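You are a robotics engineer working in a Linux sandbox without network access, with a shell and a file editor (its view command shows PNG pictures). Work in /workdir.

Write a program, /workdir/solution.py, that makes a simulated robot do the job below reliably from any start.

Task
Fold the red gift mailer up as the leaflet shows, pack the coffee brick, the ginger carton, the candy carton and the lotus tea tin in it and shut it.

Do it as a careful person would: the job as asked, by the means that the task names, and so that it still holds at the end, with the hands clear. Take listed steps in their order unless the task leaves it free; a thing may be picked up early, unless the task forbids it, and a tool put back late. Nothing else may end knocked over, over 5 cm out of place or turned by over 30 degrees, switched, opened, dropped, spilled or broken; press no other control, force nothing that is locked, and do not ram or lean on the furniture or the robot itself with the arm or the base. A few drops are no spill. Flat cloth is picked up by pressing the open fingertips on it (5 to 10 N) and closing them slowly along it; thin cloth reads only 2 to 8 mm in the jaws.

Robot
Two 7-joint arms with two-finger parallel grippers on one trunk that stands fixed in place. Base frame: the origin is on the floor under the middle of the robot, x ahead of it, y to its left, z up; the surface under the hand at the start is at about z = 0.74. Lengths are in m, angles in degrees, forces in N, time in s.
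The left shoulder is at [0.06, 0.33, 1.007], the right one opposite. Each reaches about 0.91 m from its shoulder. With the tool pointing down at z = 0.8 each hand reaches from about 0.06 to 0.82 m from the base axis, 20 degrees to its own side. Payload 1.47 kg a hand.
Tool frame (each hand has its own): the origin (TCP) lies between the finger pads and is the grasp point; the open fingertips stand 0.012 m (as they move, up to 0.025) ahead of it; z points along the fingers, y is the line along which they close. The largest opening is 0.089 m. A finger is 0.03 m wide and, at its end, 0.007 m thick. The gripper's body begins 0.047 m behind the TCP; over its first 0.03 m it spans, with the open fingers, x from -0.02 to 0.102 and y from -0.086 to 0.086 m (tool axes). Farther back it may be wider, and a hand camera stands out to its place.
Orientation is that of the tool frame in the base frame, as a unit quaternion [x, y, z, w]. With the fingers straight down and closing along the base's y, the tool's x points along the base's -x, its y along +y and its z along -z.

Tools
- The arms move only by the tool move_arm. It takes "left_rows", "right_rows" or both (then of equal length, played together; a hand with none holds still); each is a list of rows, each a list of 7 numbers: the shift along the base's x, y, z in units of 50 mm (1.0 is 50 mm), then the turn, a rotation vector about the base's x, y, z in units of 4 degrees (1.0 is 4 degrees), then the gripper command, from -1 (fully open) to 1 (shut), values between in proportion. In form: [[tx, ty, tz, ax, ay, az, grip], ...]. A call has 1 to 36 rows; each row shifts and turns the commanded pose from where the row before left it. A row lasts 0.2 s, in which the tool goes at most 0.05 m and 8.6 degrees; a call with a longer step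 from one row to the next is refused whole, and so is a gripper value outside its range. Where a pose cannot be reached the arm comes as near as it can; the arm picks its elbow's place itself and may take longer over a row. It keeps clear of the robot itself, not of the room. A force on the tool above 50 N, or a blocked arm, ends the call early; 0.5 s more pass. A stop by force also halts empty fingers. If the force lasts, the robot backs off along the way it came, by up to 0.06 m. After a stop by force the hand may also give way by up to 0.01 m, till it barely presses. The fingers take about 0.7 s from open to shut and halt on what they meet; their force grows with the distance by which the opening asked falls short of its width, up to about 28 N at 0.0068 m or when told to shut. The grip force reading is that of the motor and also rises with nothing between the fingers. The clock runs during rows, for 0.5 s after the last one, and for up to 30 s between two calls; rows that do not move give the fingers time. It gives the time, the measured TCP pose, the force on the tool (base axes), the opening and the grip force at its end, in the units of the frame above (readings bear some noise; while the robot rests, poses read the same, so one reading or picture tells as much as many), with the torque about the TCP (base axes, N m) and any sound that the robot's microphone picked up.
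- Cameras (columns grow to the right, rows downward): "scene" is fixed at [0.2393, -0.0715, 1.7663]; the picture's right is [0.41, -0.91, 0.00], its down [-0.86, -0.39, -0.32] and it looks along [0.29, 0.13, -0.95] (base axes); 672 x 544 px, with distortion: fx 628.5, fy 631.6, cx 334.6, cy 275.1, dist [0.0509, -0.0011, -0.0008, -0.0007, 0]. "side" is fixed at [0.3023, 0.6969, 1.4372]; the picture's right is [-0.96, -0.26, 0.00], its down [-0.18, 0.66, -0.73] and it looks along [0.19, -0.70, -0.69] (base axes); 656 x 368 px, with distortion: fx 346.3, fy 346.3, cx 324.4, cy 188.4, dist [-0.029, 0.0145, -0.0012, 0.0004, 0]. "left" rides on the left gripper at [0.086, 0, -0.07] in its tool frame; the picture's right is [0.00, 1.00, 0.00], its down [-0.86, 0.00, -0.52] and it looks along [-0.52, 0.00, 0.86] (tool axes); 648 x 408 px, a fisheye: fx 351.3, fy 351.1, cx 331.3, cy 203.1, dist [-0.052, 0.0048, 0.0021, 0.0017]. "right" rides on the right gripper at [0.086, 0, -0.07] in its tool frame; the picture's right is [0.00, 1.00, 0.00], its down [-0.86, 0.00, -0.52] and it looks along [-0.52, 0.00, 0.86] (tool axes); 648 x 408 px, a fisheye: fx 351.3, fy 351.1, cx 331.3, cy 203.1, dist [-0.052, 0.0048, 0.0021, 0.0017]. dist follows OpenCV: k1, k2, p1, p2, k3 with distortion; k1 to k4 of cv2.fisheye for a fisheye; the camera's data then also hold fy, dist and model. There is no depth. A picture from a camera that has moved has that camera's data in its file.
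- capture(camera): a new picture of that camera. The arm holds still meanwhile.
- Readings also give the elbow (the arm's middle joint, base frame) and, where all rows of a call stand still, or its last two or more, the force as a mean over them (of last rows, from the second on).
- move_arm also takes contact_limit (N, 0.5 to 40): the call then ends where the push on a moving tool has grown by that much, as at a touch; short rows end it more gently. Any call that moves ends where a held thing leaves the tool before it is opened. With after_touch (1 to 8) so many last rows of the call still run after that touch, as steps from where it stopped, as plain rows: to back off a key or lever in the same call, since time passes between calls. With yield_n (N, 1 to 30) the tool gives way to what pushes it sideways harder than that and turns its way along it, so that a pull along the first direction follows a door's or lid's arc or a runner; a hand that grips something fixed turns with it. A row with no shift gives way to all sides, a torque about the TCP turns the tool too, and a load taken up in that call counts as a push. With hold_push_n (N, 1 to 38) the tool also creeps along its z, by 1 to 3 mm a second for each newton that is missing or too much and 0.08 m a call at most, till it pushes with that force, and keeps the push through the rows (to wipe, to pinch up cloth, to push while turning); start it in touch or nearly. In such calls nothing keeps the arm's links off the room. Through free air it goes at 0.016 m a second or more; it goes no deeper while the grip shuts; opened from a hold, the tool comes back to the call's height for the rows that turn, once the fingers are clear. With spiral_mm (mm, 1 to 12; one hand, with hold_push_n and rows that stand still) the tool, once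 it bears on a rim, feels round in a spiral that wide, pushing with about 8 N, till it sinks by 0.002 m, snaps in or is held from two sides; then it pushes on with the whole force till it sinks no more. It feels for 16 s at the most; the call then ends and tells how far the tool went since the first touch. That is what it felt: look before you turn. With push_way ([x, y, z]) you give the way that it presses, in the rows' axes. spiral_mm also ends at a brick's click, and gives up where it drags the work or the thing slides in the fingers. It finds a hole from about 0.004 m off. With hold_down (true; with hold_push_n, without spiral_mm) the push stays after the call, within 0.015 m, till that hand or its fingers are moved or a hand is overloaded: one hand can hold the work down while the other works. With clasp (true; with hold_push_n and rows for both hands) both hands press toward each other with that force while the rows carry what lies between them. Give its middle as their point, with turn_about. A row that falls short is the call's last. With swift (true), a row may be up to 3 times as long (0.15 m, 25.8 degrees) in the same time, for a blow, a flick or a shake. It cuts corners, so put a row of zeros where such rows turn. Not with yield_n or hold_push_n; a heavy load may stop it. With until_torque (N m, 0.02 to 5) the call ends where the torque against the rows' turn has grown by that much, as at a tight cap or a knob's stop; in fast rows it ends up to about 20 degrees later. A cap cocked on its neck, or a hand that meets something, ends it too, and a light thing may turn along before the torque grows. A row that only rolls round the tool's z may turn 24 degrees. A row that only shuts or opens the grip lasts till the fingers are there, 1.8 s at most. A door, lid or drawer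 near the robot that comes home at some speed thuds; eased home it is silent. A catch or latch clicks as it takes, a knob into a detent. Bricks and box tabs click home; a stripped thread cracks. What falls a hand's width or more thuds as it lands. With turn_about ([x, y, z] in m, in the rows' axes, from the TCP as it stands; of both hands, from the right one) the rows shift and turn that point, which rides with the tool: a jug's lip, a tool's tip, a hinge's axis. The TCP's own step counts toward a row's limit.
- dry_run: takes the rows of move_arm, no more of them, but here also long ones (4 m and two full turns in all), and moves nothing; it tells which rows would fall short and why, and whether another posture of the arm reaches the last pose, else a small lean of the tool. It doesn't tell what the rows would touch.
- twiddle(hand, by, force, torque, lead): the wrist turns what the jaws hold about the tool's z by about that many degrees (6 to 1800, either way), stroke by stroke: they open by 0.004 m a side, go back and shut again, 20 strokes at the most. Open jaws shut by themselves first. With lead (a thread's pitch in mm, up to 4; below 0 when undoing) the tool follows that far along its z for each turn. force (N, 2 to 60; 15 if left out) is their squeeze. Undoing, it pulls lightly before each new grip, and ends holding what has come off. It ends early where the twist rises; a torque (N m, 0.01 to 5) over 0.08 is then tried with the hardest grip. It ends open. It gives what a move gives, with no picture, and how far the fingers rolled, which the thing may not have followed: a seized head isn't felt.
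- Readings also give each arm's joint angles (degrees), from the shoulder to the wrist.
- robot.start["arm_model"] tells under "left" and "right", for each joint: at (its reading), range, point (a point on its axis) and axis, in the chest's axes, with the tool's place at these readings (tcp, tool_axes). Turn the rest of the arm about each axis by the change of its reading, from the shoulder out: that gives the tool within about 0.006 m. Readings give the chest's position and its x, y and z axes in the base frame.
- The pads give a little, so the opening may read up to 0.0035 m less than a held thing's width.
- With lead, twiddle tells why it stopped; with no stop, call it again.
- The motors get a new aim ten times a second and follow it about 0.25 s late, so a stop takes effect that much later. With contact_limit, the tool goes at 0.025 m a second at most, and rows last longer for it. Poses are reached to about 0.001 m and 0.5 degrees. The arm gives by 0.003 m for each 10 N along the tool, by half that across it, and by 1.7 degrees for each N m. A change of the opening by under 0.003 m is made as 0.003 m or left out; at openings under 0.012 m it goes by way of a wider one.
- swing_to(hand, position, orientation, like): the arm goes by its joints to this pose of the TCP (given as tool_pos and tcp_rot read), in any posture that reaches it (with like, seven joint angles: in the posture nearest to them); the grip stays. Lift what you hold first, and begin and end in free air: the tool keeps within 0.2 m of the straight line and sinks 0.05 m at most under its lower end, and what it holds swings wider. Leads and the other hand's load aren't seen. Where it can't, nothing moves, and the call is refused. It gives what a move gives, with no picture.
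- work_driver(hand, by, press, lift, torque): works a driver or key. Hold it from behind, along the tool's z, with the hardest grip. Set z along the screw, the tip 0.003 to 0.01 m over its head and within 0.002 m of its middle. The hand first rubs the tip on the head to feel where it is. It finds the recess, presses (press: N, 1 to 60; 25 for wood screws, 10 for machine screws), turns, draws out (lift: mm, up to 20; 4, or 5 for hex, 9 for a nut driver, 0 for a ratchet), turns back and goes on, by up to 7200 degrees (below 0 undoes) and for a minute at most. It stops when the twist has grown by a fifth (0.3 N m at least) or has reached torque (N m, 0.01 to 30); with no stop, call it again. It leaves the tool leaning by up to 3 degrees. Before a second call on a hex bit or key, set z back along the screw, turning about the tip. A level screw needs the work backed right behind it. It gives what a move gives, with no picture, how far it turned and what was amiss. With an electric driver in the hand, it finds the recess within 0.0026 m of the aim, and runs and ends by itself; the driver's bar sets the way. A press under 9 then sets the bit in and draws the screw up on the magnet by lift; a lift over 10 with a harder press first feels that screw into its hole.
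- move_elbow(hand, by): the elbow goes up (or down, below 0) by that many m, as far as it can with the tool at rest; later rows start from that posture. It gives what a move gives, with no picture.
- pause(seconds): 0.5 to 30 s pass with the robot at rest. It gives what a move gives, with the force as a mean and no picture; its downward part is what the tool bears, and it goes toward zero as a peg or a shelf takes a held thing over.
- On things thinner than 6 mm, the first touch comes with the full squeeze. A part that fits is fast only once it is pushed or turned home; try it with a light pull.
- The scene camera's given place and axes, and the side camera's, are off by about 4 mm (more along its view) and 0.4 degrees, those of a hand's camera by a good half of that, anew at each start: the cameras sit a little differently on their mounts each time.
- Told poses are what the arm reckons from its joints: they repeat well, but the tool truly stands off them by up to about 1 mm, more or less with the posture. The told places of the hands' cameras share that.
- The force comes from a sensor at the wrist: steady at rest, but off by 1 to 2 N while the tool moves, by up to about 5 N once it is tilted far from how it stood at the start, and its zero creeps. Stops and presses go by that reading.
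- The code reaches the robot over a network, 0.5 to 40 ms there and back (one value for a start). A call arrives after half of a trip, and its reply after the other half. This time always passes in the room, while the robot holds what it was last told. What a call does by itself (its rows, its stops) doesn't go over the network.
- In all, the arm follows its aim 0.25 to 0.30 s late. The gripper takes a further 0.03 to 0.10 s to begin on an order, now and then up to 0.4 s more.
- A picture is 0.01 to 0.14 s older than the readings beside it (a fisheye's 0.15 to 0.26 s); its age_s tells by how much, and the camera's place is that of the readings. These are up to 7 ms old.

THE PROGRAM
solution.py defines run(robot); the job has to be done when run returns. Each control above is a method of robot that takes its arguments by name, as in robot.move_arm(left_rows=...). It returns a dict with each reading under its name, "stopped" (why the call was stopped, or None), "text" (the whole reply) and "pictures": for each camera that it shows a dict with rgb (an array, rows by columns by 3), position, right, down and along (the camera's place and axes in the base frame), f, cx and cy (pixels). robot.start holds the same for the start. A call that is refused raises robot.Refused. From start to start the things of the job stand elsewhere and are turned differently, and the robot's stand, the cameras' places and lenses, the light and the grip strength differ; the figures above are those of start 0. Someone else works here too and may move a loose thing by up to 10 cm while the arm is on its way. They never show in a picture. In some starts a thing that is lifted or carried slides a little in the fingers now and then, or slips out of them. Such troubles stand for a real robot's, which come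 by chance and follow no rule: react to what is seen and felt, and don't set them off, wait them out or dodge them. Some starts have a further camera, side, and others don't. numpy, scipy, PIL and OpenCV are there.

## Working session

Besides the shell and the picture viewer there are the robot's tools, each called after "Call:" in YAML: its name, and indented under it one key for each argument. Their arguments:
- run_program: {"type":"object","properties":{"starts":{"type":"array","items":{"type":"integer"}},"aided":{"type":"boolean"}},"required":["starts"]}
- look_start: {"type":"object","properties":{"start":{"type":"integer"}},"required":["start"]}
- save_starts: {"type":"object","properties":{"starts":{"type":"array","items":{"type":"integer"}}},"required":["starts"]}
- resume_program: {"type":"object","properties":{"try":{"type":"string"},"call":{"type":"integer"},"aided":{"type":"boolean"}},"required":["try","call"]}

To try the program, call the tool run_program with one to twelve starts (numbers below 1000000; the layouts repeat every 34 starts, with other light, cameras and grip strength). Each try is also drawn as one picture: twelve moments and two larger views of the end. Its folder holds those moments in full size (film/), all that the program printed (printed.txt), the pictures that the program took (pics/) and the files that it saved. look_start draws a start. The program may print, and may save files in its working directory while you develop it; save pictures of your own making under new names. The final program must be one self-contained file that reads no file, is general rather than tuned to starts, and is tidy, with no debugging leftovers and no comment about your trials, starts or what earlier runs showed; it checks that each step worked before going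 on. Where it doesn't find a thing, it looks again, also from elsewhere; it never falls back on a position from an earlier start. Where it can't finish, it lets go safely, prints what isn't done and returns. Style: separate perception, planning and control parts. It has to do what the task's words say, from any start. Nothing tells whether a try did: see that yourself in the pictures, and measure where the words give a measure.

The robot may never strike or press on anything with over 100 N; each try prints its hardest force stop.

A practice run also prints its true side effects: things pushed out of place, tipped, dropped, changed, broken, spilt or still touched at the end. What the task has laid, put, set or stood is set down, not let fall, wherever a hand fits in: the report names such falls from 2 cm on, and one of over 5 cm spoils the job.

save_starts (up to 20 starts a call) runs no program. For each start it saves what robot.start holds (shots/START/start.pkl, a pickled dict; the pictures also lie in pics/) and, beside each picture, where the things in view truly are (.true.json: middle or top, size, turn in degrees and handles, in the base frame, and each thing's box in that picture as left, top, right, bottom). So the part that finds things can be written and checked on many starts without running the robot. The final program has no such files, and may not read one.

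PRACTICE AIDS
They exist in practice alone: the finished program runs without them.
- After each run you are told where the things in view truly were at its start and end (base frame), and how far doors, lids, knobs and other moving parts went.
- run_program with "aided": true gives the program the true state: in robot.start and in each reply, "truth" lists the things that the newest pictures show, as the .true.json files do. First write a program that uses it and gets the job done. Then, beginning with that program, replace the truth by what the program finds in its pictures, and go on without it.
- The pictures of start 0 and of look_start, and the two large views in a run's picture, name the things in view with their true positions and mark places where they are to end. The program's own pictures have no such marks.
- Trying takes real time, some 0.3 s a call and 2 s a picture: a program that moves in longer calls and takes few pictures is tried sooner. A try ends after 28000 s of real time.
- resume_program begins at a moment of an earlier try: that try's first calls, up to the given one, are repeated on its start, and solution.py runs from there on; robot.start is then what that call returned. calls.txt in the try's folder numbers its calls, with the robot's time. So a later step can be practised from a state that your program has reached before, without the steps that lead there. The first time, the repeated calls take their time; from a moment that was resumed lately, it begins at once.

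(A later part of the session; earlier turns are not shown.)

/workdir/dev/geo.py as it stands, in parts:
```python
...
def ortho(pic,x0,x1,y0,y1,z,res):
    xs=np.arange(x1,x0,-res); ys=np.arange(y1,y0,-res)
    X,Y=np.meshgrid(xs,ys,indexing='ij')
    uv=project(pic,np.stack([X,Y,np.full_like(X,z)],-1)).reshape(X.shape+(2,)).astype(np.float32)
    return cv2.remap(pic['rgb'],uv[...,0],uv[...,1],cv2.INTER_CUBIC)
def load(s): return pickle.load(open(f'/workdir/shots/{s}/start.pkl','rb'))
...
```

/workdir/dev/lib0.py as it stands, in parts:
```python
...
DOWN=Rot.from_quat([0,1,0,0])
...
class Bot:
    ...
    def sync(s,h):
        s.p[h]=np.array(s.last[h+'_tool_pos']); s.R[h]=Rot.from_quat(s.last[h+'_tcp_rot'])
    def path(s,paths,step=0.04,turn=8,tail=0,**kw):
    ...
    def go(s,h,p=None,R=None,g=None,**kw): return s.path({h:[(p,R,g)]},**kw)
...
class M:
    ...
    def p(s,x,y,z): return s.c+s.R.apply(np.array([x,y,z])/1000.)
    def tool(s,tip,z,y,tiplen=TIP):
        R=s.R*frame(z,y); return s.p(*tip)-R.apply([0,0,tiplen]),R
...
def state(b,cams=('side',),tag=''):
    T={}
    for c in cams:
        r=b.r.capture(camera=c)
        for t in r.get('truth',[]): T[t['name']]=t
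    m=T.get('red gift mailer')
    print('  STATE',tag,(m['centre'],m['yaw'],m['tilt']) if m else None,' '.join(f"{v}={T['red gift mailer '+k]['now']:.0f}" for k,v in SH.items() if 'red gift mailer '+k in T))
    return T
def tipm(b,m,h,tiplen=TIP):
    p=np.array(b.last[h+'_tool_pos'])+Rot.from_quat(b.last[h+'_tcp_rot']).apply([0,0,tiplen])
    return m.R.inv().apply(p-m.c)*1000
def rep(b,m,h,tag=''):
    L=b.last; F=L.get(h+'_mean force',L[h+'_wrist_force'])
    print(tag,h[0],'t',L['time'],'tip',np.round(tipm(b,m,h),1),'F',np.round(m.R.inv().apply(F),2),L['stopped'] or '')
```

View /workdir/view/a.png

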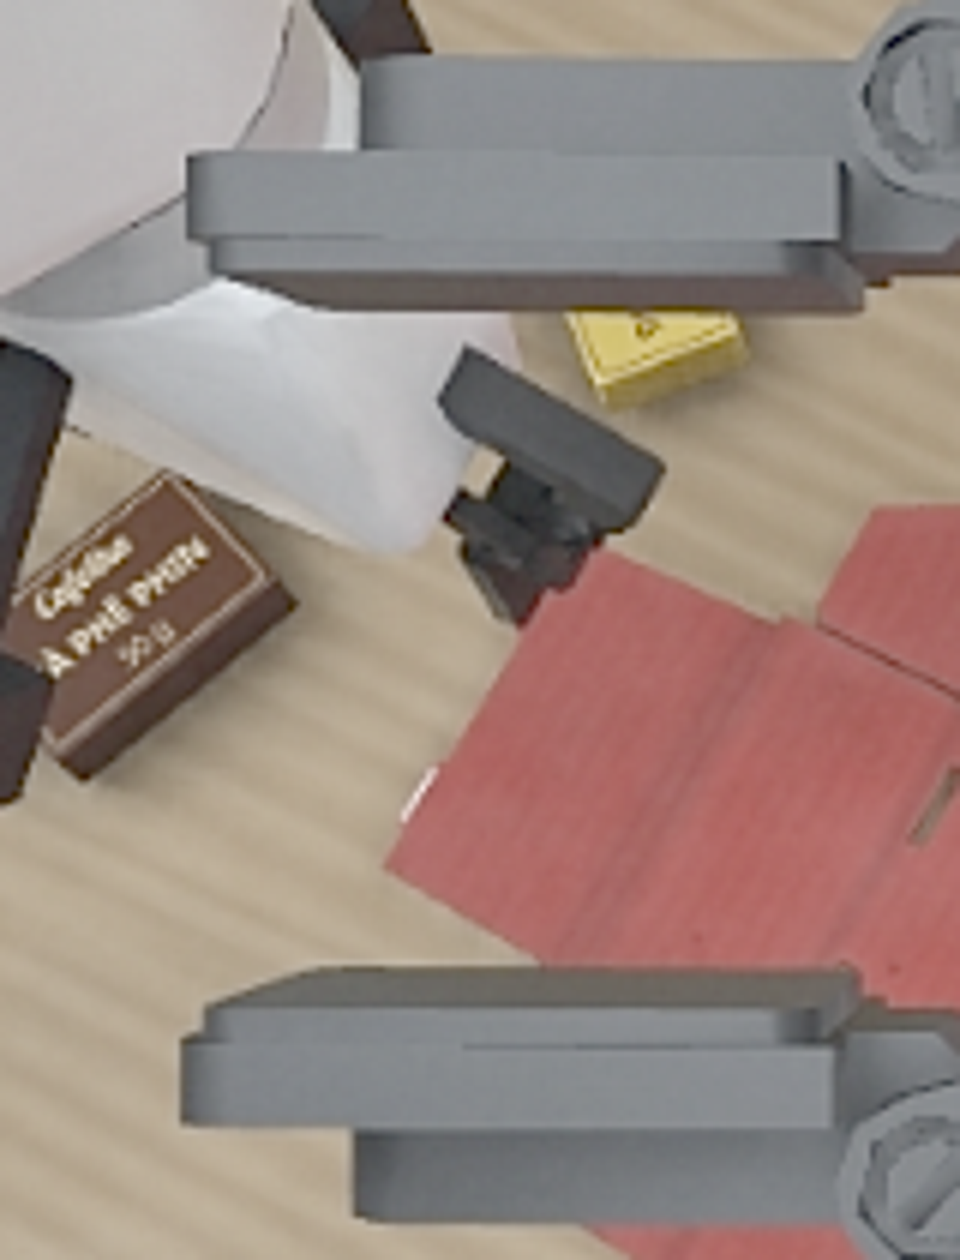

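```bash
cd /workdir; cat > dev/e1.py <<'E'
def run(robot):
    b=Bot(robot)
    m=M([0.429,0.037],-93)
    D=[0,0,-1]; Y=[-1,0,0]
    ZL=[0.3,0,-1]
    b.path({'left':[(*m.tool([-20,-20,20],ZL,Y),1)],'right':[(*m.tool([170,-83,20],D,Y),1)]},tail=2)
    b.path({'left':[(*m.tool([-20,-20,7],ZL,Y),1)],'right':[(*m.tool([166,-83,2],D,Y),1)]},step=0.004,tail=2)
    b.path({'left':[(*m.tool([-20,-20,1],ZL,Y),1)],'right':[(*m.tool([165,-83,0.0],D,Y),1)]},step=0.001,tail=2)
    rep(b,m,'left');rep(b,m,'right')
    x=165
    while x>156:
        x-=0.6
        b.go('right',*m.tool([x,-83,0],D,Y),tail=3); rep(b,m,'right','%.1f'%x)
        if b.last['right_mean force'][1]<-1.0: break
    r=x-4.2-100
    for z in (2,4,8,12,20,30,40):
        b.go('right',*m.tool([100+4.2+np.sqrt(r*r-z*z)-0.08*z,-83,z],D,Y),step=0.002,tail=3); rep(b,m,'right')
        T=state(b,('scene',))
    if T['red gift mailer right front ear']['now']<10: return
    for x,z in ((125,40),(100,40),(80,35),(65,25),(55,10)):
        b.go('right',*m.tool([x,-83,z],D,Y),step=0.005,tail=3); rep(b,m,'right'); state(b,('scene',),'bent')
        b.go('right',*m.tool([x+45,-83,z+(20 if x<90 else -20 if x>120 else 0)],D,Y),step=0.01,tail=3); rep(b,m,'right'); state(b,('scene',),'free')
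    b.go('right',*m.tool([170,-83,60],D,Y),step=0.01,tail=3); state(b,('scene',),'free')
    robot.pause(seconds=10); state(b,('scene',),'later')
E
cat dev/lib0.py dev/e1.py > solution.py
```

```text
(no output)
```

Call:
run_program:
  starts: [0]
  aided: true

```text
start 0: the program ran to its end; ended at 29 s after 23 calls; force stops 0; side effects: tet box is still touched; picture: runs/009_start0/film.png
truly, at the start (base frame, m): red gift mailer middle [0.429, 0.037, 0.741], turned -93.0 degrees; coffee brick middle [0.416, 0.361, 0.753], turned -22.0 degrees; red gift mailer inside top [0.433, 0.037, 0.743], turned -93.0 degrees; ginger carton middle [0.571, 0.282, 0.752], turned -132.0 degrees; candy carton middle [0.409, -0.353, 0.751], turned 60.0 degrees; lotus tea tin middle [0.6, -0.232, 0.753], turned 126.0 degrees; red gift mailer right inner wall middle [0.419, -0.161, 0.741], turned to 0.0 degrees (shut 90.0, open 0.0); red gift mailer right wall top middle [0.421, -0.129, 0.741], turned to 0.0 degrees (shut 90.0, open 0.0); red gift mailer right outer wall middle [0.422, -0.096, 0.741], turned to -0.0 degrees (shut 90.0, open 0.0); red gift mailer right front ear middle [0.334, -0.086, 0.741], turned to -0.0 degrees (shut 90.0, open 0.0); red gift mailer right back ear middle [0.511, -0.094, 0.741], turned to 0.0 degrees (shut 90.0, open 0.0); red gift mailer left wall top middle [0.437, 0.202, 0.741], turned to 0.0 degrees (shut 90.0, open 0.0); red gift mailer left inner wall middle [0.438, 0.235, 0.741], turned to 0.0 degrees (shut 90.0, open 0.0); red gift mailer left outer wall middle [0.435, 0.17, 0.741], turned to -0.0 degrees (shut 90.0, open 0.0); red gift mailer left front ear middle [0.346, 0.168, 0.741], turned to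 -0.0 degrees (shut 90.0, open 0.0); red gift mailer left back ear middle [0.524, 0.159, 0.741], turned to 0.0 degrees (shut 90.0, open 0.0)
truly, at the end (base frame, m): red gift mailer middle [0.43, 0.038, 0.741], turned -93.0 degrees; coffee brick middle [0.416, 0.361, 0.753], turned -22.0 degrees; red gift mailer inside top [0.434, 0.037, 0.743], turned -93.0 degrees; ginger carton middle [0.571, 0.282, 0.752], turned -132.0 degrees; candy carton middle [0.409, -0.353, 0.751], turned 60.0 degrees; lotus tea tin middle [0.6, -0.232, 0.753], turned 126.0 degrees; red gift mailer right front ear middle [0.334, -0.084, 0.742], turned to 0.1 degrees (shut 90.0, open 0.0); red gift mailer front wall middle [0.34, 0.042, 0.742], turned to 0.0 degrees (shut 90.0, open 0.0); red gift mailer right outer wall middle [0.423, -0.095, 0.742], turned to 0.0 degrees (shut 90.0, open 0.0); red gift mailer right wall top middle [0.421, -0.128, 0.742], turned to -0.0 degrees (shut 90.0, open 0.0); red gift mailer left outer wall middle [0.437, 0.17, 0.742], turned to 0.0 degrees (shut 90.0, open 0.0); red gift mailer back wall middle [0.52, 0.033, 0.741], turned to -0.0 degrees (shut 90.0, open 0.0); red gift mailer right inner wall middle [0.419, -0.16, 0.742], turned to -0.0 degrees (shut 90.0, open 0.0); red gift mailer left front ear middle [0.348, 0.169, 0.742], turned to 0.0 degrees (shut 90.0, open 0.0); red gift mailer left wall top middle [0.438, 0.203, 0.742], turned to -0.0 degrees (shut 90.0, open 0.0); red gift mailer left back ear middle [0.525, 0.16, 0.742], turned to 0.0 degrees (shut 90.0, open 0.0)
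truly, parts that move: red gift mailer right inner wall turns from 90 (shut) to 0 (open) degrees: 0 at the start, 0 to 0 on the way, -0 at the end; red gift mailer right wall top turns from 90 (shut) to 0 (open) degrees: 0 at the start, 0 to 0 on the way, -0 at the end; red gift mailer right outer wall turns from 90 (shut) to 0 (open) degrees: -0 at the start, -0 to -0 on the way, 0 at the end; red gift mailer right front ear turns from 90 (shut) to 0 (open) degrees: -0 at the start, -0 to 10.7 on the way, 0.1 at the end; red gift mailer right back ear turns from 90 (shut) to 0 (open) degrees: 0 at the start, 0 to 0 on the way, 0 at the end; red gift mailer left wall top turns from 90 (shut) to 0 (open) degrees: 0 at the start, 0 to 0 on the way, -0 at the end; red gift mailer left inner wall turns from 90 (shut) to 0 (open) degrees: 0 at the start, 0 to 0 on the way, 0 at the end; red gift mailer left outer wall turns from 90 (shut) to 0 (open) degrees: -0 at the start, -0 to -0 on the way, 0 at the end
 l t 7.1 tip [-19.8 -19.4   3.1] F [-0.92 -2.03  6.42] 
 r t 7.1 tip [164.5 -84.   -0.1] F [ 0.12 -0.6   1.89] 
164.4 r t 8.5 tip [164.5 -84.   -0.1] F [-0.18 -0.47  1.8 ] 
163.8 r t 9.8 tip [163.1 -83.8   0. ] F [ 0.09 -0.21  0.38] 
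163.2 r t 11.2 tip [163.1 -83.8   0. ] F [ 0.05 -0.07 -0.02] 
162.6 r t 12.5 tip [162.4 -84.3   0. ] F [ 0.54 -0.07  0.02] 
162.0 r t 13.8 tip [162.4 -84.3   0. ] F [ 0.55 -0.22 -0.06] 
161.4 r t 15.2 tip [162.2 -84.2   0. ] F [ 3.13 -1.15  2.34] 
 r t 16.7 tip [161.7 -84.2   1.2] F [ 2.65 -0.56  0.06] 
  STATE  ([0.429, 0.037, 0.741], -93.0, 0) F=0 B=-0 Ro=0 Rt=-0 Ri=-0 Lo=0 Lt=-0 rf=1 lf=0 lb=0
 r t 18.3 tip [161.8 -84.1   2.8] F [ 2.83 -0.61 -0.1 ] 
  STATE  ([0.429, 0.037, 0.741], -93.0, 0) F=0 B=-0 Ro=0 Rt=-0 Ri=-0 Lo=0 Lt=-0 rf=3 lf=0 lb=0
 r t 20.0 tip [160.9 -83.7   7.7] F [ 2.76 -0.9  -0.04] 
  STATE  ([0.43, 0.037, 0.741], -93.0, 0) F=0 B=-0 Ro=0 Rt=-0 Ri=-0 Lo=0 Lt=-0 rf=8 lf=0 lb=0
 r t 21.8 tip [159.9 -84.1  11.2] F [ 1.76  0.75 -0.15] 
  STATE  ([0.43, 0.038, 0.741], -93.0, 0) F=0 B=0 Ro=0 Rt=-0 Ri=-0 Lo=0 Lt=-0 rf=11 lf=0 lb=0
 r t 23.9 tip [156.8 -84.   19.5] F [ 0.06 -0.03 -0.1 ] 
  STATE  ([0.43, 0.038, 0.741], -93.0, 0) F=0 B=-0 Ro=0 Rt=-0 Ri=-0 Lo=0 Lt=-0 rf=0 lf=0 lb=0
 r t 26.3 tip [150.8 -84.2  29.6] F [-0.04 -0.13  0.06] 
  STATE  ([0.43, 0.038, 0.741], -93.0, 0) F=0 B=-0 Ro=0 Rt=-0 Ri=-0 Lo=0 Lt=-0 rf=0 lf=0 lb=0
 r t 28.8 tip [142.7 -83.8  39.9] F [-0.03 -0.08  0.11] 
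  STATE  ([0.43, 0.038, 0.741], -93.0, 0) F=0 B=-0 Ro=0 Rt=-0 Ri=-0 Lo=0 Lt=-0 rf=0 lf=0 lb=0
```

```bash
cd /workdir; cat > dev/e1.py <<'E'
def run(robot):
    b=Bot(robot)
    m=M([0.429,0.037],-93)
    Y=[-1,0,0]; ZL=[0.3,0,-1]
    def cor(x,z,al,y=-83):
        s,c=np.sin(np.radians(al)),np.cos(np.radians(al))
        return (*m.tool([x+4.4*c,y,z-4.4*s],[-s,0,-c],[-c,0,s]),1)
    b.path({'left':[(*m.tool([-20,-20,20],ZL,Y),1)],'right':[cor(164,20,9)]},tail=2)
    b.path({'left':[(*m.tool([-20,-20,7],ZL,Y),1)],'right':[cor(162,3,9)]},step=0.004,tail=2)
    b.path({'left':[(*m.tool([-20,-20,1.5],ZL,Y),1)],'right':[cor(160,1.2,9)]},step=0.001,tail=2)
    rep(b,m,'left');rep(b,m,'right')
    b.go('right',*cor(156,1.2,9),step=0.001,tail=3); rep(b,m,'right')
    for t0 in range(0,60,15):
        b.path({'right':[cor(100+(56-0.04*t)*np.cos(np.radians(t)),1.3+(56-0.04*t)*np.sin(np.radians(t)),9) for t in np.arange(t0+1.5,t0+15.1,1.5)]},tail=3); rep(b,m,'right')
        T=state(b,('scene',))
    b.go('right',*cor(170,48,9),step=0.005,tail=3); T=state(b,('scene',),'free')
    if T['red gift mailer right front ear']['now']<10: return
    b.go('right',*cor(170,12,35),step=0.01,tail=0)
    b.go('right',*cor(140,12,35),step=0.005,tail=3); rep(b,m,'right'); state(b,('scene',),'under')
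    for x,z in ((120,35),(101,40),(80,35),(65,25),(55,12)):
        b.go('right',*cor(x,z,20),step=0.005,tail=3); rep(b,m,'right'); state(b,('scene',),'bent')
        b.go('right',*cor(x+35,z+(20 if x<90 else -20 if x>110 else -10),20),step=0.01,tail=3); rep(b,m,'right'); state(b,('scene',),'free')
    b.go('right',*cor(170,60,20),step=0.01,tail=3); state(b,('scene',),'free')
    robot.pause(seconds=10); state(b,('scene',),'later')
E
cat dev/lib0.py dev/e1.py > solution.py
```

```text
(no output)
```

Call:
run_program:
  starts: [0]
  aided: true

```text
start 0: the program ran to its end; ended at 24 s after 14 calls; force stops 0; side effects: tet box is still touched; picture: runs/010_start0/film.png
truly, at the start (base frame, m): red gift mailer middle [0.429, 0.037, 0.741], turned -93.0 degrees; coffee brick middle [0.416, 0.361, 0.753], turned -22.0 degrees; red gift mailer inside top [0.433, 0.037, 0.743], turned -93.0 degrees; ginger carton middle [0.571, 0.282, 0.752], turned -132.0 degrees; candy carton middle [0.409, -0.353, 0.751], turned 60.0 degrees; lotus tea tin middle [0.6, -0.232, 0.753], turned 126.0 degrees; red gift mailer right inner wall middle [0.419, -0.161, 0.741], turned to 0.0 degrees (shut 90.0, open 0.0); red gift mailer right wall top middle [0.421, -0.129, 0.741], turned to 0.0 degrees (shut 90.0, open 0.0); red gift mailer right outer wall middle [0.422, -0.096, 0.741], turned to -0.0 degrees (shut 90.0, open 0.0); red gift mailer right front ear middle [0.334, -0.086, 0.741], turned to -0.0 degrees (shut 90.0, open 0.0); red gift mailer right back ear middle [0.511, -0.094, 0.741], turned to 0.0 degrees (shut 90.0, open 0.0); red gift mailer left wall top middle [0.437, 0.202, 0.741], turned to 0.0 degrees (shut 90.0, open 0.0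); red gift mailer left inner wall middle [0.438, 0.235, 0.741], turned to 0.0 degrees (shut 90.0, open 0.0); red gift mailer left outer wall middle [0.435, 0.17, 0.741], turned to -0.0 degrees (shut 90.0, open 0.0); red gift mailer left front ear middle [0.346, 0.168, 0.741], turned to -0.0 degrees (shut 90.0, open 0.0); red gift mailer left back ear middle [0.524, 0.159, 0.741], turned to 0.0 degrees (shut 90.0, open 0.0)
truly, at the end (base frame, m): red gift mailer middle [0.429, 0.037, 0.741], turned -93.0 degrees; coffee brick middle [0.416, 0.361, 0.753], turned -22.0 degrees; red gift mailer inside top [0.433, 0.037, 0.743], turned -93.0 degrees; ginger carton middle [0.571, 0.282, 0.752], turned -132.0 degrees; candy carton middle [0.409, -0.353, 0.751], turned 60.0 degrees; lotus tea tin middle [0.6, -0.232, 0.753], turned 126.0 degrees; red gift mailer front wall middle [0.339, 0.041, 0.742], turned to 0.0 degrees (shut 90.0, open 0.0); red gift mailer right front ear middle [0.334, -0.086, 0.742], turned to -0.0 degrees (shut 90.0, open 0.0); red gift mailer right wall top middle [0.421, -0.129, 0.741], turned to -0.0 degrees (shut 90.0, open 0.0); red gift mailer left outer wall middle [0.435, 0.17, 0.741], turned to 0.0 degrees (shut 90.0, open 0.0); red gift mailer right inner wall middle [0.419, -0.161, 0.741], turned to 0.0 degrees (shut 90.0, open 0.0); red gift mailer back wall middle [0.519, 0.032, 0.741], turned to -0.0 degrees (shut 90.0, open 0.0); red gift mailer right outer wall middle [0.423, -0.096, 0.741], turned to 0.0 degrees (shut 90.0, open 0.0); red gift mailer left front ear middle [0.347, 0.168, 0.742], turned to -0.0 degrees (shut 90.0, open 0.0); red gift mailer left wall top middle [0.437, 0.202, 0.741], turned to -0.0 degrees (shut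 90.0, open 0.0); red gift mailer left back ear middle [0.524, 0.159, 0.742], turned to 0.0 degrees (shut 90.0, open 0.0)
truly, parts that move: red gift mailer right inner wall turns from 90 (shut) to 0 (open) degrees: 0 at the start, 0 to 0 on the way, 0 at the end; red gift mailer right wall top turns from 90 (shut) to 0 (open) degrees: 0 at the start, 0 to 0 on the way, -0 at the end; red gift mailer right outer wall turns from 90 (shut) to 0 (open) degrees: -0 at the start, -0 to -0 on the way, 0 at the end; red gift mailer right front ear turns from 90 (shut) to 0 (open) degrees: -0 at the start, -0 to -0 on the way, -0 at the end; red gift mailer right back ear turns from 90 (shut) to 0 (open) degrees: 0 at the start, 0 to 0 on the way, 0 at the end; red gift mailer left wall top turns from 90 (shut) to 0 (open) degrees: 0 at the start, 0 to 0 on the way, -0 at the end; red gift mailer left inner wall turns from 90 (shut) to 0 (open) degrees: 0 at the start, 0 to 0 on the way, 0 at the end; red gift mailer left outer wall turns from 90 (shut) to 0 (open) degrees: -0 at the start, -0 to -0 on the way, 0 at the end
 l t 6.9 tip [-19.8 -19.5   3.6] F [-0.71 -1.37  4.71] 
 r t 6.9 tip [163.9 -83.2   0.6] F [0.1  0.19 0.39] 
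 r t 8.9 tip [160.4 -82.8   1.1] F [ 3.31 -1.6   6.33] 
 r t 12.0 tip [158.  -83.5  14.7] F [-0.13  0.01 -0.09] 
  STATE  ([0.429, 0.037, 0.741], -93.0, 0) F=0 B=-0 Ro=0 Rt=-0 Ri=-0 Lo=0 Lt=-0 rf=-0 lf=0 lb=0
 r t 15.2 tip [151.9 -83.9  28.2] F [-0.12 -0.01 -0.01] 
  STATE  ([0.429, 0.037, 0.741], -93.0, 0) F=0 B=-0 Ro=0 Rt=-0 Ri=-0 Lo=0 Lt=-0 rf=-0 lf=0 lb=0
 r t 18.3 tip [142.3 -83.7  39. ] F [-0.19  0.04 -0.13] 
  STATE  ([0.429, 0.037, 0.741], -93.0, 0) F=0 B=-0 Ro=0 Rt=-0 Ri=-0 Lo=0 Lt=-0 rf=-0 lf=0 lb=0
 r t 21.5 tip [131.1 -83.7  47. ] F [-0.15 -0.04  0.1 ] 
  STATE  ([0.429, 0.037, 0.741], -93.0, 0) F=0 B=-0 Ro=0 Rt=-0 Ri=-0 Lo=0 Lt=-0 rf=-0 lf=-0 lb=0
  STATE free ([0.429, 0.037, 0.741], -93.0, 0) F=0 B=-0 Ro=0 Rt=-0 Ri=0 Lo=0 Lt=-0 rf=-0 lf=-0 lb=0
```

```bash
cd /workdir; cat >> dev/lib0.py <<'E'
def tiplen(w): return (np.sqrt(55**2-(w/2-9)**2)-29.65)/1000
def gw(w): return 1-2*w/88.8
E
cat > dev/e1.py <<'E'
def run(robot):
    b=Bot(robot)
    m=M([0.429,0.037],-93)
    Y=[-1,0,0]; ZL=[0.3,0,-1]
    def cor(x,z,al,y=-83,w=30):
        s,c=np.sin(np.radians(al)),np.cos(np.radians(al))
        return (*m.tool([x-w/2*c,y,z+w/2*s],[-s,0,-c],[-c,0,s],tiplen(w)),gw(w))
    b.path({'left':[(*m.tool([-20,-20,20],ZL,Y),1)],'right':[cor(164,20,10)]},tail=2)
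    b.path({'left':[(*m.tool([-20,-20,7],ZL,Y),1)],'right':[cor(162,3,10)]},step=0.004,tail=2)
    b.path({'left':[(*m.tool([-20,-20,1.5],ZL,Y),1)],'right':[cor(160,0.6,10)]},step=0.001,tail=2)
    rep(b,m,'left');rep(b,m,'right'); print(b.last['right_grip_width'])
    for x in (158,157,156,155.5):
        b.go('right',*cor(x,0.6,10),step=0.001,tail=3); rep(b,m,'right',x)
    for t0 in range(0,60,15):
        b.path({'right':[cor(100+(55.5-0.04*t)*np.cos(np.radians(t)),0.8+(55.5-0.04*t)*np.sin(np.radians(t)),10) for t in np.arange(t0+1.5,t0+15.1,1.5)]},tail=3); rep(b,m,'right')
        T=state(b,('scene',))
    b.go('right',*cor(140,70,10),step=0.005,tail=3); T=state(b,('scene',),'free')
    if T['red gift mailer right front ear']['now']<10: return
    def cor(x,z,al,y=-83):
        s,c=np.sin(np.radians(al)),np.cos(np.radians(al))
        return (*m.tool([x+4.4*c,y,z-4.4*s],[-s,0,-c],[-c,0,s]),1)
    b.go('right',*cor(170,60,20),step=0.01,tail=0)
    b.go('right',*cor(170,12,35),step=0.01,tail=0)
    b.go('right',*cor(140,12,35),step=0.005,tail=3); rep(b,m,'right'); state(b,('scene',),'under')
    for x,z in ((120,35),(101,40),(80,35),(65,25),(55,12)):
        b.go('right',*cor(x,z,20),step=0.005,tail=3); rep(b,m,'right'); state(b,('scene',),'bent')
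        b.go('right',*cor(x+35,z+(20 if x<90 else -20 if x>110 else -10),20),step=0.01,tail=3); rep(b,m,'right'); state(b,('scene',),'free')
    b.go('right',*cor(170,60,20),step=0.01,tail=3); state(b,('scene',),'free')
    robot.pause(seconds=10); state(b,('scene',),'later')
E
cat dev/lib0.py dev/e1.py > solution.py
```

```text
(no output)
```

Call:
run_program:
  starts: [0]
  aided: true

```text
start 0: the program ran to its end; ended at 28 s after 17 calls; force stops 0; side effects: tet box is still touched; picture: runs/011_start0/film.png
truly, at the start (base frame, m): red gift mailer middle [0.429, 0.037, 0.741], turned -93.0 degrees; coffee brick middle [0.416, 0.361, 0.753], turned -22.0 degrees; red gift mailer inside top [0.433, 0.037, 0.743], turned -93.0 degrees; ginger carton middle [0.571, 0.282, 0.752], turned -132.0 degrees; candy carton middle [0.409, -0.353, 0.751], turned 60.0 degrees; lotus tea tin middle [0.6, -0.232, 0.753], turned 126.0 degrees; red gift mailer right inner wall middle [0.419, -0.161, 0.741], turned to 0.0 degrees (shut 90.0, open 0.0); red gift mailer right wall top middle [0.421, -0.129, 0.741], turned to 0.0 degrees (shut 90.0, open 0.0); red gift mailer right outer wall middle [0.422, -0.096, 0.741], turned to -0.0 degrees (shut 90.0, open 0.0); red gift mailer right front ear middle [0.334, -0.086, 0.741], turned to -0.0 degrees (shut 90.0, open 0.0); red gift mailer right back ear middle [0.511, -0.094, 0.741], turned to 0.0 degrees (shut 90.0, open 0.0); red gift mailer left wall top middle [0.437, 0.202, 0.741], turned to 0.0 degrees (shut 90.0, open 0.0); red gift mailer left inner wall middle [0.438, 0.235, 0.741], turned to 0.0 degrees (shut 90.0, open 0.0); red gift mailer left outer wall middle [0.435,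 0.17, 0.741], turned to -0.0 degrees (shut 90.0, open 0.0); red gift mailer left front ear middle [0.346, 0.168, 0.741], turned to -0.0 degrees (shut 90.0, open 0.0); red gift mailer left back ear middle [0.524, 0.159, 0.741], turned to 0.0 degrees (shut 90.0, open 0.0)
truly, at the end (base frame, m): red gift mailer middle [0.429, 0.037, 0.741], turned -93.0 degrees; coffee brick middle [0.416, 0.361, 0.753], turned -22.0 degrees; red gift mailer inside top [0.433, 0.036, 0.743], turned -93.0 degrees; ginger carton middle [0.571, 0.282, 0.752], turned -132.0 degrees; candy carton middle [0.409, -0.353, 0.751], turned 60.0 degrees; lotus tea tin middle [0.6, -0.232, 0.753], turned 126.0 degrees; red gift mailer front wall middle [0.339, 0.041, 0.742], turned to 0.0 degrees (shut 90.0, open 0.0); red gift mailer right front ear middle [0.334, -0.086, 0.742], turned to 0.6 degrees (shut 90.0, open 0.0); red gift mailer left outer wall middle [0.436, 0.17, 0.742], turned to 0.0 degrees (shut 90.0, open 0.0); red gift mailer back wall middle [0.519, 0.032, 0.741], turned to -0.0 degrees (shut 90.0, open 0.0); red gift mailer left front ear middle [0.347, 0.168, 0.742], turned to 0.0 degrees (shut 90.0, open 0.0); red gift mailer right outer wall middle [0.423, -0.096, 0.742], turned to 0.0 degrees (shut 90.0, open 0.0); red gift mailer right wall top middle [0.421, -0.129, 0.742], turned to -0.0 degrees (shut 90.0, open 0.0); red gift mailer left wall top middle [0.437, 0.202, 0.742], turned to -0.0 degrees (shut 90.0, open 0.0); red gift mailer right inner wall middle [0.419, -0.161, 0.742], turned to -0.0 degrees (shut 90.0, open 0.0); red gift mailer left back ear middle [0.524, 0.159, 0.742], turned to 0.0 degrees (shut 90.0, open 0.0)
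truly, parts that move: red gift mailer right inner wall turns from 90 (shut) to 0 (open) degrees: 0 at the start, 0 to 0 on the way, -0 at the end; red gift mailer right wall top turns from 90 (shut) to 0 (open) degrees: 0 at the start, 0 to 0 on the way, -0 at the end; red gift mailer right outer wall turns from 90 (shut) to 0 (open) degrees: -0 at the start, -0 to -0 on the way, 0 at the end; red gift mailer right front ear turns from 90 (shut) to 0 (open) degrees: -0 at the start, -0 to 0.6 on the way, 0.6 at the end; red gift mailer right back ear turns from 90 (shut) to 0 (open) degrees: 0 at the start, 0 to 0 on the way, 0 at the end; red gift mailer left wall top turns from 90 (shut) to 0 (open) degrees: 0 at the start, 0 to 0 on the way, -0 at the end; red gift mailer left inner wall turns from 90 (shut) to 0 (open) degrees: 0 at the start, 0 to 0 on the way, 0 at the end; red gift mailer left outer wall turns from 90 (shut) to 0 (open) degrees: -0 at the start, -0 to -0 on the way, 0 at the end
 l t 6.9 tip [-19.6 -19.4   3.4] F [-0.85 -0.97  3.86] 
 r t 6.9 tip [145.8 -83.2   4.2] F [ 3.08 -1.1   6.28] 
0.0304
158 r t 8.7 tip [143.5 -83.2   4. ] F [ 2.11 -1.84  6.61] 
157 r t 10.2 tip [143.3 -83.2   3.9] F [ 3.56 -1.19  6.76] 
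156 r t 11.7 tip [142.2 -83.2   3.9] F [ 3.7  -1.03  6.67] 
155.5 r t 13.1 tip [142.2 -83.2   3.9] F [ 3.67 -1.03  6.6 ] 
 r t 16.2 tip [138.5 -84.4  17.3] F [-0.05 -0.06 -0.06] 
  STATE  ([0.429, 0.037, 0.741], -93.0, 0) F=0 B=-0 Ro=0 Rt=-0 Ri=-0 Lo=0 Lt=-0 rf=1 lf=0 lb=0
 r t 19.4 tip [132.2 -84.3  30.6] F [-0.26  0.02 -0.03] 
  STATE  ([0.429, 0.037, 0.741], -93.0, 0) F=0 B=-0 Ro=0 Rt=-0 Ri=-0 Lo=0 Lt=-0 rf=1 lf=0 lb=0
 r t 22.5 tip [123.3 -84.3  41.2] F [-0.24 -0.08  0.05] 
  STATE  ([0.429, 0.037, 0.741], -93.0, 0) F=0 B=-0 Ro=0 Rt=-0 Ri=-0 Lo=0 Lt=-0 rf=1 lf=0 lb=0
 r t 25.7 tip [112.1 -84.6  48.8] F [-0.1  -0.01  0.1 ] 
  STATE  ([0.429, 0.037, 0.741], -93.0, 0) F=0 B=-0 Ro=0 Rt=-0 Ri=-0 Lo=0 Lt=-0 rf=1 lf=0 lb=0
  STATE free ([0.429, 0.037, 0.741], -93.0, 0) F=0 B=-0 Ro=0 Rt=-0 Ri=-0 Lo=0 Lt=-0 rf=1 lf=0 lb=0
```

```bash
cd /workdir; cat > dev/m1.py <<'E'
import sys; sys.path.insert(0,'dev')
from geo import *
for s in range(34):
    d=load(s); pic=d['pictures']['scene']
    o=ortho(pic,0.1,0.6,-0.7,0.7,0.74,0.002).astype(float)
    w=(o[...,0]-o[...,2])/(o.sum(-1)+30)
    g=w[:-3]-w[3:]
    pr=np.mean(np.clip(g,-0.05,0.05),1); i=np.argmax(pr)
    print(s,'%.3f'%(0.6-(i+1.5)*0.002),end=' | ')
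E
python3 dev/m1.py
cat > dev/e1.py <<'E'
def run(robot):
    b=Bot(robot)
    m=M([0.429,0.037],-93)
    Y=[-1,0,0]; D=[0,0,-1]; ZL=[0.3,0,-1]
    b.path({'left':[(*m.tool([0,0,20],D,Y,0.0124),-1)],'right':[([0.35,-0.3,0.95],DOWN,1)]},tail=2)
    b.go('left',*m.tool([0,0,5],D,Y,0.0124),step=0.005)
    b.go('left',*m.tool([0,0,1],D,Y,0.0124),step=0.001,tail=3); rep(b,m,'left')
    m=M([0.305,0.0],-90)
    b.go('left',*m.tool([0,0,1],D,Y,0.0124),step=0.01,turn=3,tail=3); rep(b,m,'left')
    b.go('left',*m.tool([0,0,40],D,Y,0.0124),step=0.02)
    T=state(b,('scene',)); t=T['red gift mailer']; m=M(t['centre'],t['yaw'])
    def cor(y,z,al,x=60):
        s,c=np.sin(np.radians(al)),np.cos(np.radians(al))
        return (*m.tool([x,y-15*c,z-15*s],[0,s,-c],[-1,0,0]),1)
    ZL=[0.5,0,-1]
    b.path({'left':[(*m.tool([-70,30,20],ZL,Y),1)],'right':[cor(-140,60,35)]},tail=2); rep(b,m,'right'); print(b.last['right_joint angles'])
    b.path({'left':[(*m.tool([-70,30,8],ZL,Y),1)],'right':[cor(-130,-15,35)]},step=0.01,tail=2); rep(b,m,'right')
    b.path({'left':[(*m.tool([-70,30,2.5],ZL,Y),1)],'right':[cor(-105,-8,35)]},step=0.005,tail=2); rep(b,m,'left');rep(b,m,'right'); print(b.last['right_joint angles'])
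    def arc(t,r=45): return cor(-60.5-r*np.cos(np.radians(t)),1.3+r*np.sin(np.radians(t)),max(35-t*0.2,10))
    t0=0
    for t in (10,20,30,45,70,90,110,130):
        b.path({'right':[arc(a) for a in np.arange(t0,t+.1,5)]},tail=3); rep(b,m,'right',t); state(b,('scene',),'bent')
        if t>=20:
            t0=max(t-45,-5)
            b.path({'right':[arc(a) for a in np.arange(t,t0-.1,-5)]},tail=3); state(b,('scene',),'free')
        else: t0=t
    robot.pause(seconds=10); state(b,('scene',),'later')
E
cat dev/lib0.py dev/e1.py > solution.py
```

```text
0 0.237 | 1 0.279 | 2 0.287 | 3 0.341 | 4 0.341 | 5 0.333 | 6 0.165 | 7 0.433 | 8 0.287 | 9 0.287 | 10 0.289 | 11 0.231 | 12 0.225 | 13 0.393 | 14 0.343 | 15 0.291 | 16 0.245 | 17 0.293 | 18 0.385 | 19 0.165 | 20 0.391 | 21 0.301 | 22 0.293 | 23 0.299 | 24 0.241 | 25 0.227 | 26 0.285 | 27 0.397 | 28 0.337 | 29 0.293 | 30 0.231 | 31 0.343 | 32 0.297 | 33 0.337 | 
```

Call:
run_program:
  starts: [0]
  aided: true

```text
start 0: the program ran to its end; ended at 76 s after 41 calls; force stops 0; side effects: tet box is still touched; picture: runs/012_start0/film.png
truly, at the start (base frame, m): red gift mailer middle [0.429, 0.037, 0.741], turned -93.0 degrees; coffee brick middle [0.416, 0.361, 0.753], turned -22.0 degrees; red gift mailer inside top [0.433, 0.037, 0.743], turned -93.0 degrees; ginger carton middle [0.571, 0.282, 0.752], turned -132.0 degrees; candy carton middle [0.409, -0.353, 0.751], turned 60.0 degrees; lotus tea tin middle [0.6, -0.232, 0.753], turned 126.0 degrees; red gift mailer right inner wall middle [0.419, -0.161, 0.741], turned to 0.0 degrees (shut 90.0, open 0.0); red gift mailer right wall top middle [0.421, -0.129, 0.741], turned to 0.0 degrees (shut 90.0, open 0.0); red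 gift mailer right outer wall middle [0.422, -0.096, 0.741], turned to -0.0 degrees (shut 90.0, open 0.0); red gift mailer right front ear middle [0.334, -0.086, 0.741], turned to -0.0 degrees (shut 90.0, open 0.0); red gift mailer right back ear middle [0.511, -0.094, 0.741], turned to 0.0 degrees (shut 90.0, open 0.0); red gift mailer left wall top middle [0.437, 0.202, 0.741], turned to 0.0 degrees (shut 90.0, open 0.0); red gift mailer left inner wall middle [0.438, 0.235, 0.741], turned to 0.0 degrees (shut 90.0, open 0.0); red gift mailer left outer wall middle [0.435, 0.17, 0.741], turned to -0.0 degrees (shut 90.0, open 0.0); red gift mailer left front ear middle [0.346, 0.168, 0.741], turned to -0.0 degrees (shut 90.0, open 0.0); red gift mailer left back ear middle [0.524, 0.159, 0.741], turned to 0.0 degrees (shut 90.0, open 0.0)
truly, at the end (base frame, m): red gift mailer middle [0.364, 0.016, 0.741], turned -86.0 degrees; coffee brick middle [0.416, 0.361, 0.753], turned -22.0 degrees; red gift mailer inside top [0.368, 0.016, 0.743], turned -86.0 degrees; ginger carton middle [0.571, 0.282, 0.752], turned -132.0 degrees; candy carton middle [0.409, -0.353, 0.751], turned 60.0 degrees; lotus tea tin middle [0.6, -0.232, 0.753], turned 126.0 degrees; red gift mailer left outer wall middle [0.354, 0.148, 0.742], turned to 0.1 degrees (shut 90.0, open 0.0); red gift mailer left back ear middle [0.443, 0.148, 0.742], turned to 0.1 degrees (shut 90.0, open 0.0); red gift mailer front wall middle [0.274, 0.009, 0.742], turned to 0.7 degrees (shut 90.0, open 0.0); red gift mailer left wall top middle [0.352, 0.181, 0.742], turned to -0.0 degrees (shut 90.0, open 0.0); red gift mailer back wall middle [0.454, 0.022, 0.741], turned to 0.0 degrees (shut 90.0, open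 0.0); red gift mailer right front ear middle [0.284, -0.117, 0.742], turned to 0.0 degrees (shut 90.0, open 0.0); red gift mailer left inner wall middle [0.35, 0.213, 0.742], turned to -0.0 degrees (shut 90.0, open 0.0); red gift mailer left front ear middle [0.266, 0.136, 0.742], turned to 0.0 degrees (shut 90.0, open 0.0); red gift mailer right outer wall middle [0.373, -0.117, 0.742], turned to 0.0 degrees (shut 90.0, open 0.0); red gift mailer left lid wing middle [0.535, 0.142, 0.742], turned to 0.0 degrees (shut 90.0, open 0.0)
truly, parts that move: red gift mailer right inner wall turns from 90 (shut) to 0 (open) degrees: 0 at the start, 0 to 0 on the way, 0 at the end; red gift mailer right wall top turns from 90 (shut) to 0 (open) degrees: 0 at the start, 0 to 0 on the way, -0 at the end; red gift mailer right outer wall turns from 90 (shut) to 0 (open) degrees: -0 at the start, -0 to -0 on the way, 0 at the end; red gift mailer right front ear turns from 90 (shut) to 0 (open) degrees: -0 at the start, -0 to -0 on the way, 0 at the end; red gift mailer right back ear turns from 90 (shut) to 0 (open) degrees: 0 at the start, 0 to 0 on the way, 0 at the end; red gift mailer left wall top turns from 90 (shut) to 0 (open) degrees: 0 at the start, 0 to 0 on the way, -0 at the end; red gift mailer left inner wall turns from 90 (shut) to 0 (open) degrees: 0 at the start, 0 to 0 on the way, -0 at the end; red gift mailer left outer wall turns from 90 (shut) to 0 (open) degrees: -0 at the start, -0 to 0.1 on the way, 0.1 at the end
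.54] 
 l t 10.0 tip [-1.2  0.9 -9.5] F [-0.19  2.32  5.19] 
  STATE  ([0.356, 0.018, 0.742], -90.0, 0) F=0 B=-0 Ro=0 Rt=0 Ri=0 Lo=0 Lt=0 rf=0 lf=0 rb=0
 r t 15.0 tip [  59.5 -152.5   50.3] F [-0.34 -0.16 -0.29] 
[73.4, -10.1, 9.2, 161.1, -58.2, 39.8, -47.8]
 r t 17.1 tip [  59.3 -144.   -13.6] F [-0.  -0.4 -0.1] 
 l t 19.3 tip [-70.9  31.2   4.4] F [-1.93 -0.08  7.68] 
 r t 19.3 tip [  60.9 -128.8   -9.8] F [  0.43 -18.46  -2.2 ] 
[67.5, 5.2, 6.7, 157.2, -79.2, 33.6, -32.5]
10 r t 21.0 tip [  59.5 -118.6   11.4] F [-0.09 -0.37 -0.12] 
  STATE bent ([0.364, 0.016, 0.741], -86.0, 0) F=1 B=0 Ro=0 Lo=0 Lt=0 Li=0 rf=0 lf=0 lb=0 lw=0
20 r t 22.8 tip [  59.4 -117.3   19. ] F [-0.   -0.36 -0.09] 
  STATE bent ([0.364, 0.016, 0.741], -86.0, 0) F=1 B=0 Ro=0 Lo=0 Lt=0 Li=0 rf=0 lf=0 lb=0 lw=0
  STATE free ([0.364, 0.016, 0.741], -86.0, 0) F=1 B=0 Ro=0 Lo=0 Lt=0 Li=0 rf=0 lf=0 lb=0 lw=0
30 r t 27.9 tip [  59.7 -113.8   26.5] F [-0.07 -0.35  0.13] 
  STATE bent ([0.364, 0.016, 0.741], -86.0, 0) F=1 B=0 Ro=0 Lo=0 Lt=0 Li=0 rf=0 lf=0 lb=0 lw=0
  STATE free ([0.364, 0.016, 0.741], -86.0, 0) F=1 B=0 Ro=0 Lo=0 Lt=0 Li=0 rf=0 lf=0 lb=0 lw=0
45 r t 34.0 tip [  59.6 -107.    36.7] F [-0.12 -0.29 -0.04] 
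  STATE bent ([0.364, 0.016, 0.741], -86.0, 0) F=1 B=0 Ro=0 Lo=0 Lt=0 Li=-0 rf=0 lf=0 lb=0 lw=0
  STATE free ([0.364, 0.016, 0.741], -86.0, 0) F=1 B=0 Ro=0 Lo=0 Lt=0 Li=-0 rf=0 lf=0 lb=0 lw=0
70 r t 41.3 tip [ 59.4 -91.   47.9] F [-0.13 -0.4  -0.05] 
  STATE bent ([0.364, 0.016, 0.741], -86.0, 0) F=1 B=0 Ro=0 Lo=0 Lt=0 Li=-0 rf=0 lf=0 lb=0 lw=0
  STATE free ([0.364, 0.016, 0.741], -86.0, 0) F=1 B=0 Ro=0 Lo=0 Lt=0 Li=-0 rf=0 lf=0 lb=0 lw=0
90 r t 48.4 tip [ 59.4 -76.   51.9] F [-0.26 -0.33  0.01] 
  STATE bent ([0.364, 0.016, 0.741], -86.0, 0) F=1 B=0 Ro=0 Lo=0 Lt=0 Li=-0 rf=0 lf=0 lb=0 lw=0
  STATE free ([0.364, 0.016, 0.741], -86.0, 0) F=1 B=0 Ro=0 Lo=0 Lt=0 Li=-0 rf=0 lf=0 lb=0 lw=0
110 r t 55.5 tip [ 59.4 -60.8  50.1] F [-0.24 -0.29  0.18] 
  STATE bent ([0.364, 0.016, 0.741], -86.0, 0) F=1 B=0 Ro=0 Lo=0 Lt=0 Li=-0 rf=0 lf=0 lb=0 lw=0
  STATE free ([0.364, 0.016, 0.741], -86.0, 0) F=1 B=0 Ro=0 Lo=0 Lt=0 Li=-0 rf=0 lf=0 lb=0 lw=0
130 r t 62.6 tip [ 59.2 -47.6  43.4] F [-0.15 -0.33  0.19] 
  STATE bent ([0.364, 0.016, 0.741], -86.0, 0) F=1 B=0 Ro=0 Rt=-0 Lo=0 Lt=0 Li=-0 rf=0 lf=0 lb=0
  STATE free ([0.364, 0.016, 0.741], -86.0, 0) F=1 B=0 Ro=0 Lo=0 Lt=-0 Li=-0 rf=0 lf=0 lb=0 lw=0
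  STATE later ([0.364, 0.016, 0.741], -86.0, 0) F=1 B=0 Ro=0 Lo=0 Lt=-0 Li=-0 rf=0 lf=0 lb=0 lw=0
```

```bash
cd /workdir; head -2 runs/012_start0/printed.txt
cat > dev/e1.py <<'E'
def run(robot):
    b=Bot(robot)
    m=M([0.429,0.037],-93)
    Y=[-1,0,0]; D=[0,0,-1]; ZL=[0.3,0,-1]
    b.path({'left':[(*m.tool([0,30,30],D,Y,0.0124),-1)],'right':[([0.35,-0.35,0.95],DOWN,1)]},tail=2)
    sg=1
    for w,F,st in ((88.8,2,0.01),(88.8,6,0.01),(88.8,12,0.01),(88.8,20,0.01),(88.8,12,0.003),(88.8,12,0.025),(0,3,0.01),(0,12,0.01)):
        g=gw(w); tl=tiplen(w)
        b.go('left',*m.tool([0,30,12],D,Y,tl),g,step=0.02,tail=2)
        b.go('left',*m.tool([0,30,3.5],D,Y,tl),g,step=0.003)
        b.last=robot.move_arm(left_rows=[[0,0,0,0,0,0,g]]*6,hold_push_n=F); p0=np.array(b.last['left_tool_pos']); f0=b.last['left_mean force']; z0=tipm(b,m,'left',tl)[2]
        n=int(0.05/st)
        b.last=robot.move_arm(left_rows=[[0,sg*1/n,0,0,0,0,g]]*n+[[0,0,0,0,0,0,g]]*2,hold_push_n=F); b.sync('left'); p1=np.array(b.last['left_tool_pos']); f1=b.last['left_wrist_force']
        b.go('left',b.p['left']+[0,0,0.012])
        c0=m.c
        r=robot.capture(camera='scene'); t=[t for t in r['truth'] if t['name']=='red gift mailer']
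        if not t: r=robot.capture(camera='left'); t=[t for t in r['truth'] if t['name']=='red gift mailer']
        t=t[0]; m=M(t['centre'],t['yaw'])
        print(w,F,st,'z0 %.2f'%z0,f0,f1,'hand',(p1-p0)*1000,'blank',(m.c-c0)*1000,t['yaw'])
        sg=-sg
E
cat dev/lib0.py dev/e1.py > solution.py
```

```text
 l t 6.3 tip [-0.5 -0.  -9.6] F [-0.94 -1.39  4.54] 
 l t 10.0 tip [-1.2  0.9 -9.5] F [-0.19  2.32  5.19] 
```

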